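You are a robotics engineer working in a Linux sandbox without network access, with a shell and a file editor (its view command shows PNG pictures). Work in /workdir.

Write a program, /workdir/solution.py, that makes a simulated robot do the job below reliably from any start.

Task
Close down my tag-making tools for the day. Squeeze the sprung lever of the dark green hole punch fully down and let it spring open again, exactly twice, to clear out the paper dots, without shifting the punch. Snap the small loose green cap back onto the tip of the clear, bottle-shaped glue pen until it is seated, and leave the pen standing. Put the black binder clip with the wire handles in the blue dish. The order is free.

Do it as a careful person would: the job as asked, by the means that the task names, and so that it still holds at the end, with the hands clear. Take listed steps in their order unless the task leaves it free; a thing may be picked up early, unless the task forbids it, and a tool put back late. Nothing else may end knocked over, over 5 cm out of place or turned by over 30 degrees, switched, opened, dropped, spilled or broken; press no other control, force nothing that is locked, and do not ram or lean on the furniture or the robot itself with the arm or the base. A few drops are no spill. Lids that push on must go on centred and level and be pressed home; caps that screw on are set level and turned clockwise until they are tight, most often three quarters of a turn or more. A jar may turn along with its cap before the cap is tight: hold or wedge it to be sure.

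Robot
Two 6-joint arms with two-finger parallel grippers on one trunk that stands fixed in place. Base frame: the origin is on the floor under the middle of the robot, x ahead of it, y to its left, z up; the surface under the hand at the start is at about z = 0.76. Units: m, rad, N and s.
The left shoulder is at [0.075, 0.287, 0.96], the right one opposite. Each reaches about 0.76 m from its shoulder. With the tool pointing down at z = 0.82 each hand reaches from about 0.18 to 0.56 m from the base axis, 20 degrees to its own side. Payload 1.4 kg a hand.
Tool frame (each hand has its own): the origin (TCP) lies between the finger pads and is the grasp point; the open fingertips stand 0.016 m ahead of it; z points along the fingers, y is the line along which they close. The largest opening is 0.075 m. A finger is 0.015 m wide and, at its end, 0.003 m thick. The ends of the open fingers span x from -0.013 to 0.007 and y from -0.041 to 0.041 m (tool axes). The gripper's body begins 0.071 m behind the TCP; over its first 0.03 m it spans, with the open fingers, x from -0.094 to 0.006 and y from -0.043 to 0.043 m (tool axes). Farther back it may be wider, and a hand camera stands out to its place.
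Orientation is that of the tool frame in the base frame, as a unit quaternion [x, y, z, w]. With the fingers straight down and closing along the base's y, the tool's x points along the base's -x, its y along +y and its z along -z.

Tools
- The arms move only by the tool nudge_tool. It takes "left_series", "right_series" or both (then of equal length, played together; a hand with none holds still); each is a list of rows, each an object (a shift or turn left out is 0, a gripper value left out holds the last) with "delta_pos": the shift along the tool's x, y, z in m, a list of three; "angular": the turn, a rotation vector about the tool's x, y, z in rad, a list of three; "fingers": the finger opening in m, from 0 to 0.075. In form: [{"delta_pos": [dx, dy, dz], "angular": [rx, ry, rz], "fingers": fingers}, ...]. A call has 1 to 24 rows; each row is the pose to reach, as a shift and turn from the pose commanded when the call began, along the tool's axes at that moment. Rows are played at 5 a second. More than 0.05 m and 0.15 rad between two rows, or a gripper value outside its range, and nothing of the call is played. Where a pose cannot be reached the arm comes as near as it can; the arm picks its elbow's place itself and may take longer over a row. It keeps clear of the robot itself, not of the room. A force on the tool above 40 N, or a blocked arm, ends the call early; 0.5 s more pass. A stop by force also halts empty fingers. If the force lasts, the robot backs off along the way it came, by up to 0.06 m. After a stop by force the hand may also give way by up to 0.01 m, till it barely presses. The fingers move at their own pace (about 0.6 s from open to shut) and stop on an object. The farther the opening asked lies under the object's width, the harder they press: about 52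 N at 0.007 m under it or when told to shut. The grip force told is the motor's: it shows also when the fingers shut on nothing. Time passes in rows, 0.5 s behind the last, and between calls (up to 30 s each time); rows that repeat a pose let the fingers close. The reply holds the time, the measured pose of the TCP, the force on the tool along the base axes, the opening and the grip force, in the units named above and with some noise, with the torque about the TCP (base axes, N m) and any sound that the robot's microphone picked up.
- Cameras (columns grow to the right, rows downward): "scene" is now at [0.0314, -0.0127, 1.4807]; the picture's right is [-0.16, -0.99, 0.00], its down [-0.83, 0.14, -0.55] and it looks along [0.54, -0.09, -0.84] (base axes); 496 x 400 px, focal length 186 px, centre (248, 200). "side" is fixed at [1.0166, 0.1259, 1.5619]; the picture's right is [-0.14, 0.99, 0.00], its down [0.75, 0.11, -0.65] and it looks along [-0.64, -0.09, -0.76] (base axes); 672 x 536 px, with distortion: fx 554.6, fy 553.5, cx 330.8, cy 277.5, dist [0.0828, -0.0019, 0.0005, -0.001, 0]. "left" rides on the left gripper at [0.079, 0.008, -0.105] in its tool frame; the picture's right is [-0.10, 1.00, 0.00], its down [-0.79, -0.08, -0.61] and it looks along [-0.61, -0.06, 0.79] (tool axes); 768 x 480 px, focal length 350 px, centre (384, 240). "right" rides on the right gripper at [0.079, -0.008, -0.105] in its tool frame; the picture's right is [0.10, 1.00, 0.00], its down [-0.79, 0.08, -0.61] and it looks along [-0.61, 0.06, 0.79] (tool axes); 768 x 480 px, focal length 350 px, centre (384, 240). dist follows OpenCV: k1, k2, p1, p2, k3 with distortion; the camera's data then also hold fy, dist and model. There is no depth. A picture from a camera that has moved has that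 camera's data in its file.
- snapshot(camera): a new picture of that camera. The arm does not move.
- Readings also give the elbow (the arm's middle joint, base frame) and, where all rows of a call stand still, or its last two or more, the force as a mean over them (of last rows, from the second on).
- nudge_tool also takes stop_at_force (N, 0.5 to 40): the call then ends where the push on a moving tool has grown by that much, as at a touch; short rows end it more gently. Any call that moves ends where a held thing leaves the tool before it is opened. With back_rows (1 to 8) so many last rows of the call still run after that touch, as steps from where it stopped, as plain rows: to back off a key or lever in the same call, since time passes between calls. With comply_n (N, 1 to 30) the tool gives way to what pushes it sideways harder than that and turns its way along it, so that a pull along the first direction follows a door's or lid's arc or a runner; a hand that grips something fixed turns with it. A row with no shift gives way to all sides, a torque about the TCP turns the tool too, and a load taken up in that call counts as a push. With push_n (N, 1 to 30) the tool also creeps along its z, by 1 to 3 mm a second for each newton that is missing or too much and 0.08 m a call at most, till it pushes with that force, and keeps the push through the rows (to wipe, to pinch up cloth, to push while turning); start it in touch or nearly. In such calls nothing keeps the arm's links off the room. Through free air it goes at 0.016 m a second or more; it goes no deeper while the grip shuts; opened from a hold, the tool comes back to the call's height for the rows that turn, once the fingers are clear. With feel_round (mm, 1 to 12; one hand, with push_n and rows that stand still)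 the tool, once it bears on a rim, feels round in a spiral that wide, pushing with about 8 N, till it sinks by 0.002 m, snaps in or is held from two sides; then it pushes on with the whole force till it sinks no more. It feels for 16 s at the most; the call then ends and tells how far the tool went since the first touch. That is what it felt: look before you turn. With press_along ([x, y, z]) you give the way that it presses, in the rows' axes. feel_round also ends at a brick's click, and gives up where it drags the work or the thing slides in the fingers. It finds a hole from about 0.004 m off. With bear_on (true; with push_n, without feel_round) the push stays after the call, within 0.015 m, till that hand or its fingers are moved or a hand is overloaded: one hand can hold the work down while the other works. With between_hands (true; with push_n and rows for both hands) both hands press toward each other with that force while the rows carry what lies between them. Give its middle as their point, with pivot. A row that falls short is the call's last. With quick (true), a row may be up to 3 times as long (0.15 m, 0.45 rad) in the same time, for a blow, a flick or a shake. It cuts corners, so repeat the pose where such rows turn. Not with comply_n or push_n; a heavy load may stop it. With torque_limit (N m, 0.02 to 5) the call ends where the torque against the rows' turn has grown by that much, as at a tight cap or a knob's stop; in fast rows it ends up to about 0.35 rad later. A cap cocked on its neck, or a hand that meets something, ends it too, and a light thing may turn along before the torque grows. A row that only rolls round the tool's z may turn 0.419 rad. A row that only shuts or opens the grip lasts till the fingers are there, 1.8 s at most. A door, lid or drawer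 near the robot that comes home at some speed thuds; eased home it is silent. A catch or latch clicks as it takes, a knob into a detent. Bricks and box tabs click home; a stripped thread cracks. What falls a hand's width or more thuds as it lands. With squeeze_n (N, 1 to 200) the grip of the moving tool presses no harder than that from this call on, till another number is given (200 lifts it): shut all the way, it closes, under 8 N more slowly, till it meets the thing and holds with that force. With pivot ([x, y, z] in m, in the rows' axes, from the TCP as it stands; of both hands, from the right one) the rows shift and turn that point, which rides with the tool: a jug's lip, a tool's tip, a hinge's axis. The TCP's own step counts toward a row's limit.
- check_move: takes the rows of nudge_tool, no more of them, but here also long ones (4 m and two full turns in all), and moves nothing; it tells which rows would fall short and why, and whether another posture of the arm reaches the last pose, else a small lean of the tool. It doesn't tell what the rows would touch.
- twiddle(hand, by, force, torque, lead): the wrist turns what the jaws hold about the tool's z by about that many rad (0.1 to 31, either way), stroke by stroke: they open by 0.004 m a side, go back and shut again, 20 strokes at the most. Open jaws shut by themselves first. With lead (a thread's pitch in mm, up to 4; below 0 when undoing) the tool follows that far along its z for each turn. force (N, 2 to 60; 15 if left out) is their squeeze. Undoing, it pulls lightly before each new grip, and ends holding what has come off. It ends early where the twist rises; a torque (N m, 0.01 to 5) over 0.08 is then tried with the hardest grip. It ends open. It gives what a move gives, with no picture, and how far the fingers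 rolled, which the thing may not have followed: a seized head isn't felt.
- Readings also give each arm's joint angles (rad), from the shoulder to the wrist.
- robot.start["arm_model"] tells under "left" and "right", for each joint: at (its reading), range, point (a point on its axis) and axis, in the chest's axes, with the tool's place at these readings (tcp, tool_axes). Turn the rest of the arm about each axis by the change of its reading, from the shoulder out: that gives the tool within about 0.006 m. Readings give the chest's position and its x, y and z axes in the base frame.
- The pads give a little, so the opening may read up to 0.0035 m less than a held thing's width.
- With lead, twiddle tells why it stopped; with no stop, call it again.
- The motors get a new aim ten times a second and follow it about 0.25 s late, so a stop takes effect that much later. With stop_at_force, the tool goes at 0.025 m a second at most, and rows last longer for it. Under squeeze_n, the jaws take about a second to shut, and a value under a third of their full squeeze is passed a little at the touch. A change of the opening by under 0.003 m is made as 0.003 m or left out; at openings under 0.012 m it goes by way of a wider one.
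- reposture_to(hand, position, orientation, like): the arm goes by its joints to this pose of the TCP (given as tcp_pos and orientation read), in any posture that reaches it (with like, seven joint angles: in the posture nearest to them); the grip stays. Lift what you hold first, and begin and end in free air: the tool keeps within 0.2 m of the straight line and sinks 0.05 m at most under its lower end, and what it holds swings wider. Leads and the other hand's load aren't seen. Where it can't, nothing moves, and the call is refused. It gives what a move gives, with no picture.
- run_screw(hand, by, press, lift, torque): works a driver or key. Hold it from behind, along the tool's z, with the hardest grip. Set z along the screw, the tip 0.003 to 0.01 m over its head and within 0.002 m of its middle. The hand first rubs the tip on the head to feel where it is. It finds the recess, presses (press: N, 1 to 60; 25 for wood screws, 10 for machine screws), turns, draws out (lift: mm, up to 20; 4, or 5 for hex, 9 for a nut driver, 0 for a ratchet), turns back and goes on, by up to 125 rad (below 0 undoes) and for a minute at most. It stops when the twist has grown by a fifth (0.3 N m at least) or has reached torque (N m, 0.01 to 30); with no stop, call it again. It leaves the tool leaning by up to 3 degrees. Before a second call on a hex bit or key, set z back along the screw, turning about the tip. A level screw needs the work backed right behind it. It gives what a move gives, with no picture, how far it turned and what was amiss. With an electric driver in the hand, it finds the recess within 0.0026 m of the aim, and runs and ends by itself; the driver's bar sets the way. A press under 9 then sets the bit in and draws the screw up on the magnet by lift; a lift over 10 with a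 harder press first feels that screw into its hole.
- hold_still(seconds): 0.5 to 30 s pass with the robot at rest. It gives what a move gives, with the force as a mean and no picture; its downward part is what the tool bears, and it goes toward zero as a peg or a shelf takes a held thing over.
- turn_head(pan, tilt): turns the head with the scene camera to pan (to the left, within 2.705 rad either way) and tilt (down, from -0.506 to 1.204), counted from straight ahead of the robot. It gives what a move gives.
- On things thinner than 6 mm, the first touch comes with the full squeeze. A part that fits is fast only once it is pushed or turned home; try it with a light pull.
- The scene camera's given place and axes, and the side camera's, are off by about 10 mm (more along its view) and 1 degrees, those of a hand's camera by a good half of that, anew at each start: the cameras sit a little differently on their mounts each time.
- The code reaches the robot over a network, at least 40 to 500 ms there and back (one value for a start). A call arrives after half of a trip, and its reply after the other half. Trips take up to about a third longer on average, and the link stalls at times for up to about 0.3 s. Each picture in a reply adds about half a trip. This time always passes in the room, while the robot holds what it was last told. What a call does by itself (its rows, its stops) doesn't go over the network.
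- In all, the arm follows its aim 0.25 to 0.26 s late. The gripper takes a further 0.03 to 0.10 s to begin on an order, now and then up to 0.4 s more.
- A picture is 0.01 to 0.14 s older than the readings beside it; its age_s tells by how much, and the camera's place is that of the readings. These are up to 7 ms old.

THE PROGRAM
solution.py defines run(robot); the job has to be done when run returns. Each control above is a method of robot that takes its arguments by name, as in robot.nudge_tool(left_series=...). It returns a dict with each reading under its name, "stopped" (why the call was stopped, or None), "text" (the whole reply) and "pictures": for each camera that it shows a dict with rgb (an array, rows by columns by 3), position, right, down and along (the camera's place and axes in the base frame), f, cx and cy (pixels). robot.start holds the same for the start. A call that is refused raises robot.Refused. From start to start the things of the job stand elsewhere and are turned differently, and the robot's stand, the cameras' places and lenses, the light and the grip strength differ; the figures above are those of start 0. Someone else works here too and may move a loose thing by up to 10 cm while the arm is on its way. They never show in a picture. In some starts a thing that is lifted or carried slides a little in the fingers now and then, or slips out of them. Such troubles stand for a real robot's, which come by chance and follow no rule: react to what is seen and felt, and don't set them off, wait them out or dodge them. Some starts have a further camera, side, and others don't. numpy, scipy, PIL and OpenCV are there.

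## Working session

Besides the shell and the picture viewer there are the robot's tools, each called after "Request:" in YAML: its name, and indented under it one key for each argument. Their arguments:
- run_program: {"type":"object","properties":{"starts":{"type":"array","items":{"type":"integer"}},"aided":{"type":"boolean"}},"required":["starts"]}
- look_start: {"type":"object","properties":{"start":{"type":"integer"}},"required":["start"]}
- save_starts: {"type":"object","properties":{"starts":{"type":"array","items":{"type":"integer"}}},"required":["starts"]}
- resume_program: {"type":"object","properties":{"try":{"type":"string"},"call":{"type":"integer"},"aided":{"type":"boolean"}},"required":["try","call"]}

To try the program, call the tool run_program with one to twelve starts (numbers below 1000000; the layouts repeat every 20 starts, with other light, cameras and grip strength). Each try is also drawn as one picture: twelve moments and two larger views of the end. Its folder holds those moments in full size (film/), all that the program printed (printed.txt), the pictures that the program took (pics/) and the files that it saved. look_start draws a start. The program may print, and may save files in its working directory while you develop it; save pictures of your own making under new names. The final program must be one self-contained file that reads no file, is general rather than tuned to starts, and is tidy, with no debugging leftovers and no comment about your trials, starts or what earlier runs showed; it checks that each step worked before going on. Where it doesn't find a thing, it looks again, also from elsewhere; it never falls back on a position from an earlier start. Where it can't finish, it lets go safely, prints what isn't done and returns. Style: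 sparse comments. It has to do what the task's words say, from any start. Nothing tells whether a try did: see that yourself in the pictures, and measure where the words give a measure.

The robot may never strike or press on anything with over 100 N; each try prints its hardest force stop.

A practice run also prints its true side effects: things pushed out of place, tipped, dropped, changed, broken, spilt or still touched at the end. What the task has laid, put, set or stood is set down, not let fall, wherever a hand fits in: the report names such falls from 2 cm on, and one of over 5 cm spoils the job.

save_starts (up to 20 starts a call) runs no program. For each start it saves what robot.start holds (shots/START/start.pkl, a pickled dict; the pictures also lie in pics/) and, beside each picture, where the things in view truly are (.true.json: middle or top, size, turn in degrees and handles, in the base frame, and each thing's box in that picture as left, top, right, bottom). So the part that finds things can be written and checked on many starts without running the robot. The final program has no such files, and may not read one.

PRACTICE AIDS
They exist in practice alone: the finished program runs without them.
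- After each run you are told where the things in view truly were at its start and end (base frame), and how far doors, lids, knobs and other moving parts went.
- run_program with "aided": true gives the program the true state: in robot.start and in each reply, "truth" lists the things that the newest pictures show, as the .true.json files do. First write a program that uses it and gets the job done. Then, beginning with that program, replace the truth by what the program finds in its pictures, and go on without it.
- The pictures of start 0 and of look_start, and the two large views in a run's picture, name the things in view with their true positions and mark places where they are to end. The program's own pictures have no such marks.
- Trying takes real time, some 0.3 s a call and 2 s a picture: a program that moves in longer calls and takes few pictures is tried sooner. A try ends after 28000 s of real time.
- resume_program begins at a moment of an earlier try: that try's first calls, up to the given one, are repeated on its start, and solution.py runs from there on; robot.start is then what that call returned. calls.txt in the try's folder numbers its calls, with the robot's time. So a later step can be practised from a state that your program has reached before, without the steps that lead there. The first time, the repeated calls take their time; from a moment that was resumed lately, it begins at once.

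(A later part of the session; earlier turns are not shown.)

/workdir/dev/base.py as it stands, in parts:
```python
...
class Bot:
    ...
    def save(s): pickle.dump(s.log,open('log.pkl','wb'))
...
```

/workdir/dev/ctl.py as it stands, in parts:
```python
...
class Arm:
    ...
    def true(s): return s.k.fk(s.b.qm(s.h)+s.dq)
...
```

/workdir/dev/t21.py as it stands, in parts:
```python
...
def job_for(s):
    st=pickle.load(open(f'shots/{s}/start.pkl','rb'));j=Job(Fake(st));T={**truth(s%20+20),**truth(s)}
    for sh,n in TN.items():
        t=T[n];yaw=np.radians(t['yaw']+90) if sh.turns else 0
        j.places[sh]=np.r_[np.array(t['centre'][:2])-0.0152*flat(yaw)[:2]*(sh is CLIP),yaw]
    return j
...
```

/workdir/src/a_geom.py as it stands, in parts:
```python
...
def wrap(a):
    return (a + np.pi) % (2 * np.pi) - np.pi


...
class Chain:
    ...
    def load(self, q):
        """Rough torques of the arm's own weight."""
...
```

```bash
cd /workdir/dev && export OMP_NUM_THREADS=1 && cat t22.py; cat t18.py | head -20; python3 - <<'E'
from t21 import *
for s in range(20):
    j=job_for(s);print(s,' '.join(f'{sh.name[:9]}:{p[0]:.2f},{p[1]:.2f}'+(f',{wrap(p[2]):.1f}' if sh.turns else '') for sh,p in j.places.items()))
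E
cd ..; grep -h lever runs/015_start13/notes.txt | tail -22 | cut -c1-110
```

```text
from t21 import *
rng=np.random.default_rng(int(sys.argv[1]))
for s in [10,1,11,17,19] if sys.argv[1]=='0' else range(20):
    j=job_for(s);del j.places[CAP];c0=j.places[CLIP].copy()
    for k in range(1 if sys.argv[1]=='0' else 4):
        if sys.argv[1]!='0':
            while True:
                c=c0+np.r_[rng.uniform(0.04,0.1)*flat(rng.uniform(0,6.3))[:2],rng.uniform(-0.6,0.6)]
                m=c[:2]+0.015*flat(c[2])[:2]
                if norm(m-j.places[DISH][:2])>0.095 and norm(m-j.places[PEN][:2])>0.055: break
            j.places[CLIP]=c
        c=j.places[CLIP];t=time.time()
        pick,drop,arm=clipplan(j);o=[f'd {arm.distance(c):.2f} pen {norm(c[:2]-j.places[PEN][:2]):.3f} dish {norm(c[:2]-j.places[DISH][:2]):.3f}']
        if pick:
            R=pick[2];sk=wrap(2*(np.arctan2(-R[0,1],R[1,1])-j.places[CLIP][2]))/2
            o.append(f'clip {pick[0]:.2f} {desc(arm,*pick[1:])} sk {sk:.2f} room {j.room(arm,[pick[1:]],0.055,CLIP):.3f} bank {R[2,1]:.2f}')
            o.append(f'drop {drop[0]:.2f} {desc(arm,*drop[1:])}' if drop else 'NODROP')
            if sys.argv[1]!='0' and drop and abs(sk)<0.4: continue
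        else:
            other=j.rig.other(arm);pk=j.plan_clip(other,0)
            o.append('NOPICK; other: '+(f'{pk[0]:.2f} '+desc(other,*pk[1:]) if pk else 'none'))
        print(s,' | '.join(o),f'{time.time()-t:.1f}s',flush=True)
from lib import *
import json
TN={CAP:'cap of the glue pen',PEN:'glue pen',CLIP:'binder clip',DISH:'blue sorting dish',PUNCH:'one-hole punch'}
def truth(s):
    T={}
    for f in glob.glob(f'/workdir/shots/{s}/pics/*.true.json'):
        for t in json.load(open(f))['things']: T[t['name']]=t
    return T
if __name__=='__main__':
  for s in(2,4,9,10,11,12):
    N=notes(f'013_start{s}');T=truth(s)
    P={sh:vec([t for i,t in N if t.startswith('find '+NAMES[sh])][0]) for sh in TN}
    off=np.mean([P[k][:2]-T[TN[k]]['centre'][:2] for k in(CAP,PEN,DISH)],0)
    print(s,off*1e3,*[(NAMES[k],(turn(-UP*P[k][2])@np.r_[P[k][:2]-off-T[TN[k]]['centre'][:2],0]*1e3).round(1)[:2],round(np.degrees(wrap(P[k][2]-np.radians(T[TN[k]]['yaw']))))) for k in(CLIP,PUNCH)])
  print(T['binder clip'])
  L=pickle.load(open('runs/013_start12/log.pkl','rb'));r=L[114][2];print(r['right_tcp_pos'],r['right_orientation'],r['right_joint angles'])
0 cap:0.48,-0.01 glue pen:0.38,-0.06 binder cl:0.44,0.08,2.4 blue dish:0.72,0.17 hole punc:0.32,-0.18,-0.8
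1 cap:0.48,0.06 glue pen:0.48,-0.06 binder cl:0.50,0.21,-2.5 blue dish:0.55,0.12 hole punc:0.32,-0.11,-0.8
2 cap:0.45,0.02 glue pen:0.39,0.06 binder cl:0.50,0.12,1.9 blue dish:0.61,0.09 hole punc:0.29,-0.14,-0.8
3 cap:0.41,-0.01 glue pen:0.44,-0.06 binder cl:0.34,0.07,0.3 blue dish:0.54,0.25 hole punc:0.25,-0.18,-0.8
4 cap:0.48,0.06 glue pen:0.41,-0.07 binder cl:0.58,0.04,-1.2 blue dish:0.64,0.35 hole punc:0.32,-0.11,-0.8
5 cap:0.45,0.02 glue pen:0.31,-0.04 binder cl:0.47,0.07,2.0 blue dish:0.64,0.23 hole punc:0.29,-0.14,-0.8
6 cap:0.41,-0.01 glue pen:0.34,0.01 binder cl:0.37,0.12,-2.6 blue dish:0.65,0.22 hole punc:0.25,-0.18,-0.8
7 cap:0.45,0.02 glue pen:0.46,-0.04 binder cl:0.55,0.13,-2.5 blue dish:0.66,0.20 hole punc:0.29,-0.14,-0.8
8 cap:0.48,-0.01 glue pen:0.55,-0.04 binder cl:0.50,0.16,-3.0 blue dish:0.63,0.20 hole punc:0.32,-0.18,-0.8
9 cap:0.48,-0.01 glue pen:0.35,0.01 binder cl:0.60,0.05,2.3 blue dish:0.64,0.20 hole punc:0.32,-0.18,-0.8
10 cap:0.48,-0.01 glue pen:0.53,0.03 binder cl:0.58,0.05,2.5 blue dish:0.59,0.18 hole punc:0.32,-0.18,-0.8
11 cap:0.48,-0.01 glue pen:0.48,-0.08 binder cl:0.44,0.08,-0.8 blue dish:0.53,0.13 hole punc:0.32,-0.18,-0.8
12 cap:0.41,-0.01 glue pen:0.35,-0.17 binder cl:0.54,0.06,-0.8 blue dish:0.54,0.20 hole punc:0.25,-0.18,-0.8
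13 cap:0.45,-0.05 glue pen:0.39,-0.19 binder cl:0.49,0.15,-0.0 blue dish:0.64,0.13 hole punc:0.29,-0.22,-0.8
14 cap:0.48,0.06 glue pen:0.56,0.01 binder cl:0.39,0.11,0.1 blue dish:0.57,0.21 hole punc:0.32,-0.11,-0.8
15 cap:0.55,0.08 glue pen:0.42,-0.02 binder cl:0.46,0.14,2.6 blue dish:0.62,0.20 hole punc:0.56,-0.15,0.0
16 cap:0.45,0.02 glue pen:0.32,-0.02 binder cl:0.59,0.04,2.4 blue dish:0.49,0.16 hole punc:0.29,-0.14,-0.8
17 cap:0.45,0.09 glue pen:0.36,0.07 binder cl:0.66,0.19,3.1 blue dish:0.55,0.28 hole punc:0.29,-0.07,-0.8
18 cap:0.45,0.09 glue pen:0.46,0.02 binder cl:0.38,0.15,1.0 blue dish:0.67,0.38 hole punc:0.29,-0.07,-0.8
19 cap:0.48,-0.01 glue pen:0.46,-0.14 binder cl:0.54,0.08,2.9 blue dish:0.61,0.16 hole punc:0.32,-0.18,-0.8
[120]   lever 0.6 4.3 [0.4, 0.6, 4.8] [-0.2 -0.7  0.1]
[121]   lever 1.5 8.1 [-1.4, -0.3, 7.8] [-0.2 -0.1 -0. ]
[122]   lever 3.8 10.4 [1.0, 0.0, 9.7] [-0.8  0.2 -0.2]
[123]   lever 7.1 11.2 [-1.5, -1.4, 12.9] [-1.8  1.  -0.4]
[124]   lever 9.3 13.5 [-0.8, -0.5, 15.7] [-1.3  0.5 -0.2]
[125]   lever 11.5 15.7 [-3.2, 0.8, 16.8] [-1.1  0.3 -0.1]
[126]   lever 13.8 17.9 [-2.0, 0.1, 19.2] [-1.6  0.3 -0.1]
[127]   lever 17.2 19.3 [-2.1, 0.6, 20.8] [-3.4  0.7 -0.1]
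[128]   lever 19.9 21.8 [-2.9, -0.7, 22.0] [-4.4  0.5  0.1]
[147]   lever 1.8 3.5 [-1.4, 0.0, 7.4] [-5.9 -3.3 -0.5]
[148]   lever 3.8 6.4 [-1.5, 0.3, 9.4] [-6.5 -2.7 -0.6]
[149]   lever 6.6 8.5 [-3.1, -0.2, 13.8] [-7.3 -2.4 -0.7]
[150]   lever 9.8 10.5 [-4.6, -0.2, 14.7] [-7.3 -2.6 -0.5]
[151]   lever 12.8 12.7 [-5.4, 0.8, 16.4] [-7.3 -2.5 -0.3]
[152]   lever 15.5 15.7 [-3.5, 0.2, 21.8] [-8.2 -2.2 -0.2]
[153]   lever 18.8 18.5 [-4.0, 0.7, 24.5] [-8.8 -2.5 -0. ]
```

```bash
cd /workdir && ls shots/10 shots/10/pics; grep -h "press\|REPLY" runs/015_start14/notes.txt | head -22 | cut -c1-160; cat sumry.py
```

```text
shots/10:
pics
start.pkl

shots/10/pics:
000_left.json
000_left.png
000_left.true.json
000_right.json
000_right.png
000_right.true.json
000_scene.json
000_scene.png
000_scene.true.json
000_side.json
000_side.png
000_side.true.json
[66]   press 1.5 [ -0.5   0.1 101.1] [-2.4, -1.7, 1.7] 2.2 [ 0.6 -2.4  0.   2.3 -0.1  0. ]
[67]   press 3.0 [  1.    0.1 100.6] [-4.3, -3.3, 2.3] 3.6 [-1.4 -0.4  0.  -3.7 -2.1  0. ]
[68]   press 4.5 [  1.9   1.7 100.6] [-0.1, 0.6, 5.0] 4.9 [  0.6  -0.4   3.  -13.7  -0.1   0. ]
[69]   press 6.0 [  3.    2.1 100.1] [3.6, 2.2, 7.1] 6.1 [  0.6  -0.4   7.  -22.7   0.9   0. ]
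[70] REPLY ['heard: snap']
[70]   press 7.5 [ 1.3  1.5 98.1] [-4.4, -2.5, 6.9] 7.2 [  2.6  -0.4  12.  -20.7   4.9   0. ]
[71]   press 9.5 [ 0.9  0.8 97.8] [-0.2, -0.7, 9.0] 9.1 [  2.6  -0.4  12.  -17.7   6.9   0. ]
[72]   press 7.1 [ 1.  -0.5 98.2] [-4.9, -2.7, 5.9] 6.9 [ 0.6  1.6  5.  -8.7  6.9  0. ]
[73]   press 4.8 [ 0.6  0.7 99.9] [-4.5, -2.9, 2.6] 4.8 [ 2.6 -0.4  3.  -6.7  6.9  0. ]
[74]   press 2.4 [  1.7  -0.2 100.1] [0.2, -0.1, 2.2] 2.4 [ 0.6 -0.4  3.  -8.7  7.9  0. ]
[75]   press 0.0 [ -2.4  -1.2 101.1] [9.2, 5.4, 1.8] 0.5 [ 2.6 -2.4 -4.  16.3  6.9  0. ]
[136] REPLY ['heard: thud']
[166] REPLY ['heard: thud']
import sys,glob,re
for d in sorted(glob.glob(f'runs/{sys.argv[1]}_start*'),key=lambda d:int(d.split('start')[1])):
    L=open(d+'/notes.txt').read().splitlines();o=[];lev=None
    for i,l in enumerate(L):
        n,t=(l.split('] ',1)+[''])[:2] if l.startswith('[') else ('',l)
        t=re.sub(r'\s+',' ',t.strip());n=n[1:]
        if t.startswith('lever'):
            if i+1==len(L) or not('lever' in L[i+1] or 'thud' in L[i+1]): o.append('L'+'/'.join(t.split()[1:3]))
            continue
        if t.startswith(('settle','press','RIM','TRUE','lower','off')) : continue
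        if t.startswith('links'):
            k=eval(t[6:].split(']')[0]+']');t=f'minlink {min(k)} '+('' if 'False' not in t else 'NOTIPS')
        elif t.startswith('find'):
            t=re.sub(r'np.float\d+\((.*?)\)',r'\1',t)
            m=re.match(r'find (.*?) (\d) \[(.*?)\] (.*)',t);t=('' if int(n)<40 else f'@{n} ')+f"{m[1].split()[-1]}:{m[3]}"+('' if int(n)<40 and m[4]!='None' else m[4])
        elif t.startswith('check'):
            m=re.match(r'check (.*?) ([\d.]+) ([\d.]+) \[(.*)\]',t);v=[float(x) for x in m[4].split()]
            if float(m[2])>(0.55 if 'pen' in m[1] else 0.65) and max(abs(v[0]),abs(v[1]))<3.5 and float(m[3])>0.4: continue
            t=f'@{n} '+t
        elif t.startswith('held'):
            m=re.match(r'held ([\d.]+) \[(.*)\] (.*)',t);v=[float(x) for x in m[2].split()]
            if float(m[1])>0.75 and max(map(abs,v))<1.3: continue
            t=f'@{n} '+t
        elif t.startswith('axis'):
            if float(t.split()[1])>0.36: continue
        elif t.startswith('clip width'):
            if abs(float(t.split()[-1])-0.031)<0.0016: continue
        elif t.startswith('black'): t='blk'+t.split()[-1]
        elif t.startswith('plan'): t=t.split('[')[0][5:14]+(' R' if 'right' in t else '')
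        elif 'snap' in t and 'REPLY' in t: t='snap@'+L[i+1].split()[2]
        elif t=="REPLY ['heard: thud']" and 'lever' in L[i+1]: t='T'
        else: t=f'@{n} '+t
        o.append(t.strip()[:220])
    print(d.split('/')[1],'|'.join(o)[:2500])
```

```bash
cd /workdir && python3 - <<'E'
from PIL import Image
a=Image.open('shots/10/pics/000_side.png').crop((150,100,520,400)).resize((740,600),Image.LANCZOS);b=Image.open('shots/10/pics/000_scene.png').crop((120,80,400,300)).resize((764,600),Image.LANCZOS)
c=Image.new('RGB',(1504,600));c.paste(a,(0,0));c.paste(b,(740,0));c.save('v/a.png')
import json
print([t['name'] for t in json.load(open('shots/10/pics/000_side.true.json'))['things']])
E
```

```text
['punch lever', 'glue pen', 'binder clip', 'blue sorting dish', 'rose-gold stapler', 'staple magazine', 'pale yellow card', 'art brush', 'stapler arm', 'brown kraft card', 'cap of the glue pen', 'cut-out tea card', 'narrow dust flap of the white box', 'one-hole punch', 'open white scrap box', 'piece of inked corrugated board']
```

View /workdir/v/a.png

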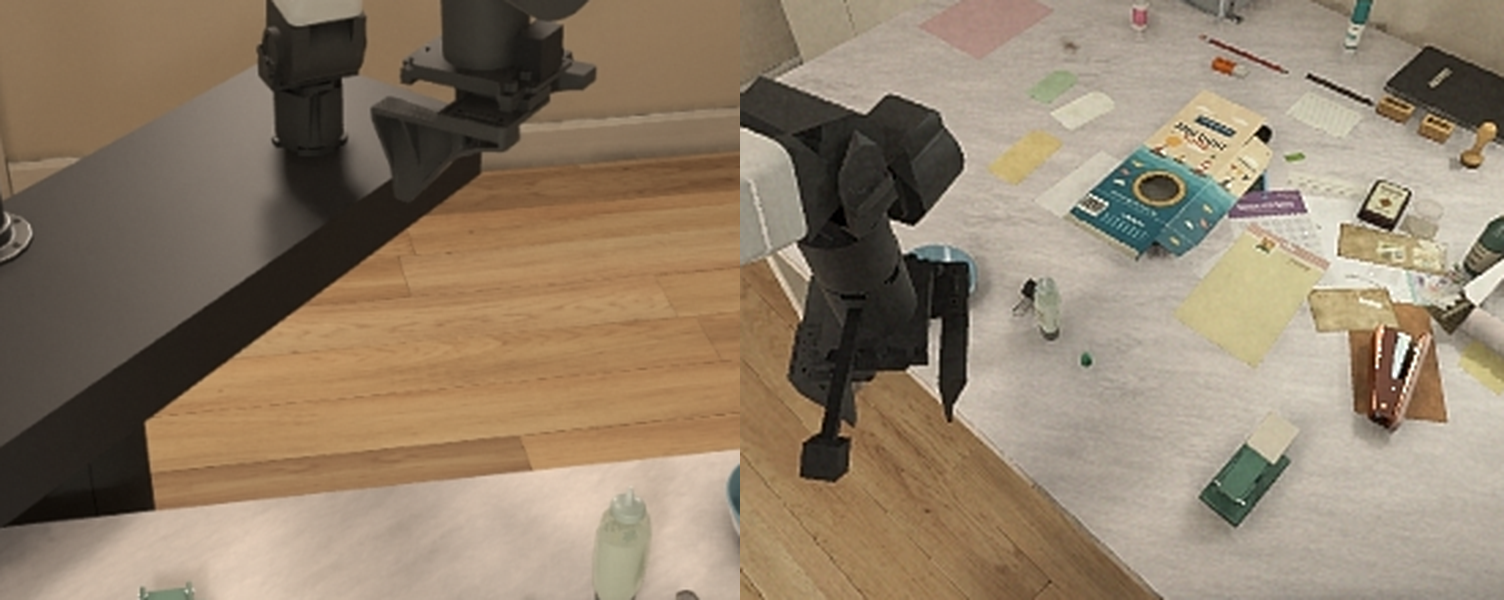

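```bash
cd /workdir && grep -H UNSETTLED runs/015_start*/notes.txt | cut -c1-140 | head -20; python3 sumry.py 015 | grep -o "L[0-9./-]*" | tr '\n' ' '; cp -r src src_v3
```

```text
runs/015_start13/notes.txt:[146]   UNSETTLED [  6.2   1.    1.6  10.4 -41.1  -7.5]
runs/015_start14/notes.txt:[156]   UNSETTLED [  0.7   0.5   0.   17.5 -29.2   1.7]
runs/015_start17/notes.txt:[155]   UNSETTLED [  0.1  -0.5  -0.3  23.  -25.3  -1.3]
runs/015_start18/notes.txt:[154]   UNSETTLED [  0.    0.2   0.2  26.1 -28.9   1.5]
runs/015_start19/notes.txt:[142]   UNSETTLED [  2.1   0.3   0.2   6.4 -25.6  -1.3]
runs/015_start19/notes.txt:[172]   UNSETTLED [  0.8   0.1   0.2  12.  -34.4  -1.4]
runs/015_start32/notes.txt:[101]   UNSETTLED [ 4.1 -1.7  1.8 30.5 62.2  2.5]
runs/015_start32/notes.txt:[114]   UNSETTLED [ 3.5 -1.6 -1.8 34.6 77.2  4.5]
runs/015_start32/notes.txt:[150]   UNSETTLED [ -2.4  -0.6  -0.6   7.7 -18.7  -2.2]
runs/015_start32/notes.txt:[180]   UNSETTLED [ -0.3  -0.3  -0.5  14.9 -37.7   0.1]
runs/015_start40/notes.txt:[159]   UNSETTLED [  0.4   0.3   0.2  14.6 -34.7  -3.3]
L19.9/21.8 L L L18.8/18.5 L L24.9/31.8 L L24.8/31.2 L24.6/32.2 L24.6/31.1 L25.2/30.9 L L25.3/32.0 L25.0/30.7 L L25.4/30.2 L L25.4/31.7 L L25.7/32.5 L L L L23.3/30.7 L L23.4/31.9 L24.7/31.2 L L24.8/31.6 
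```

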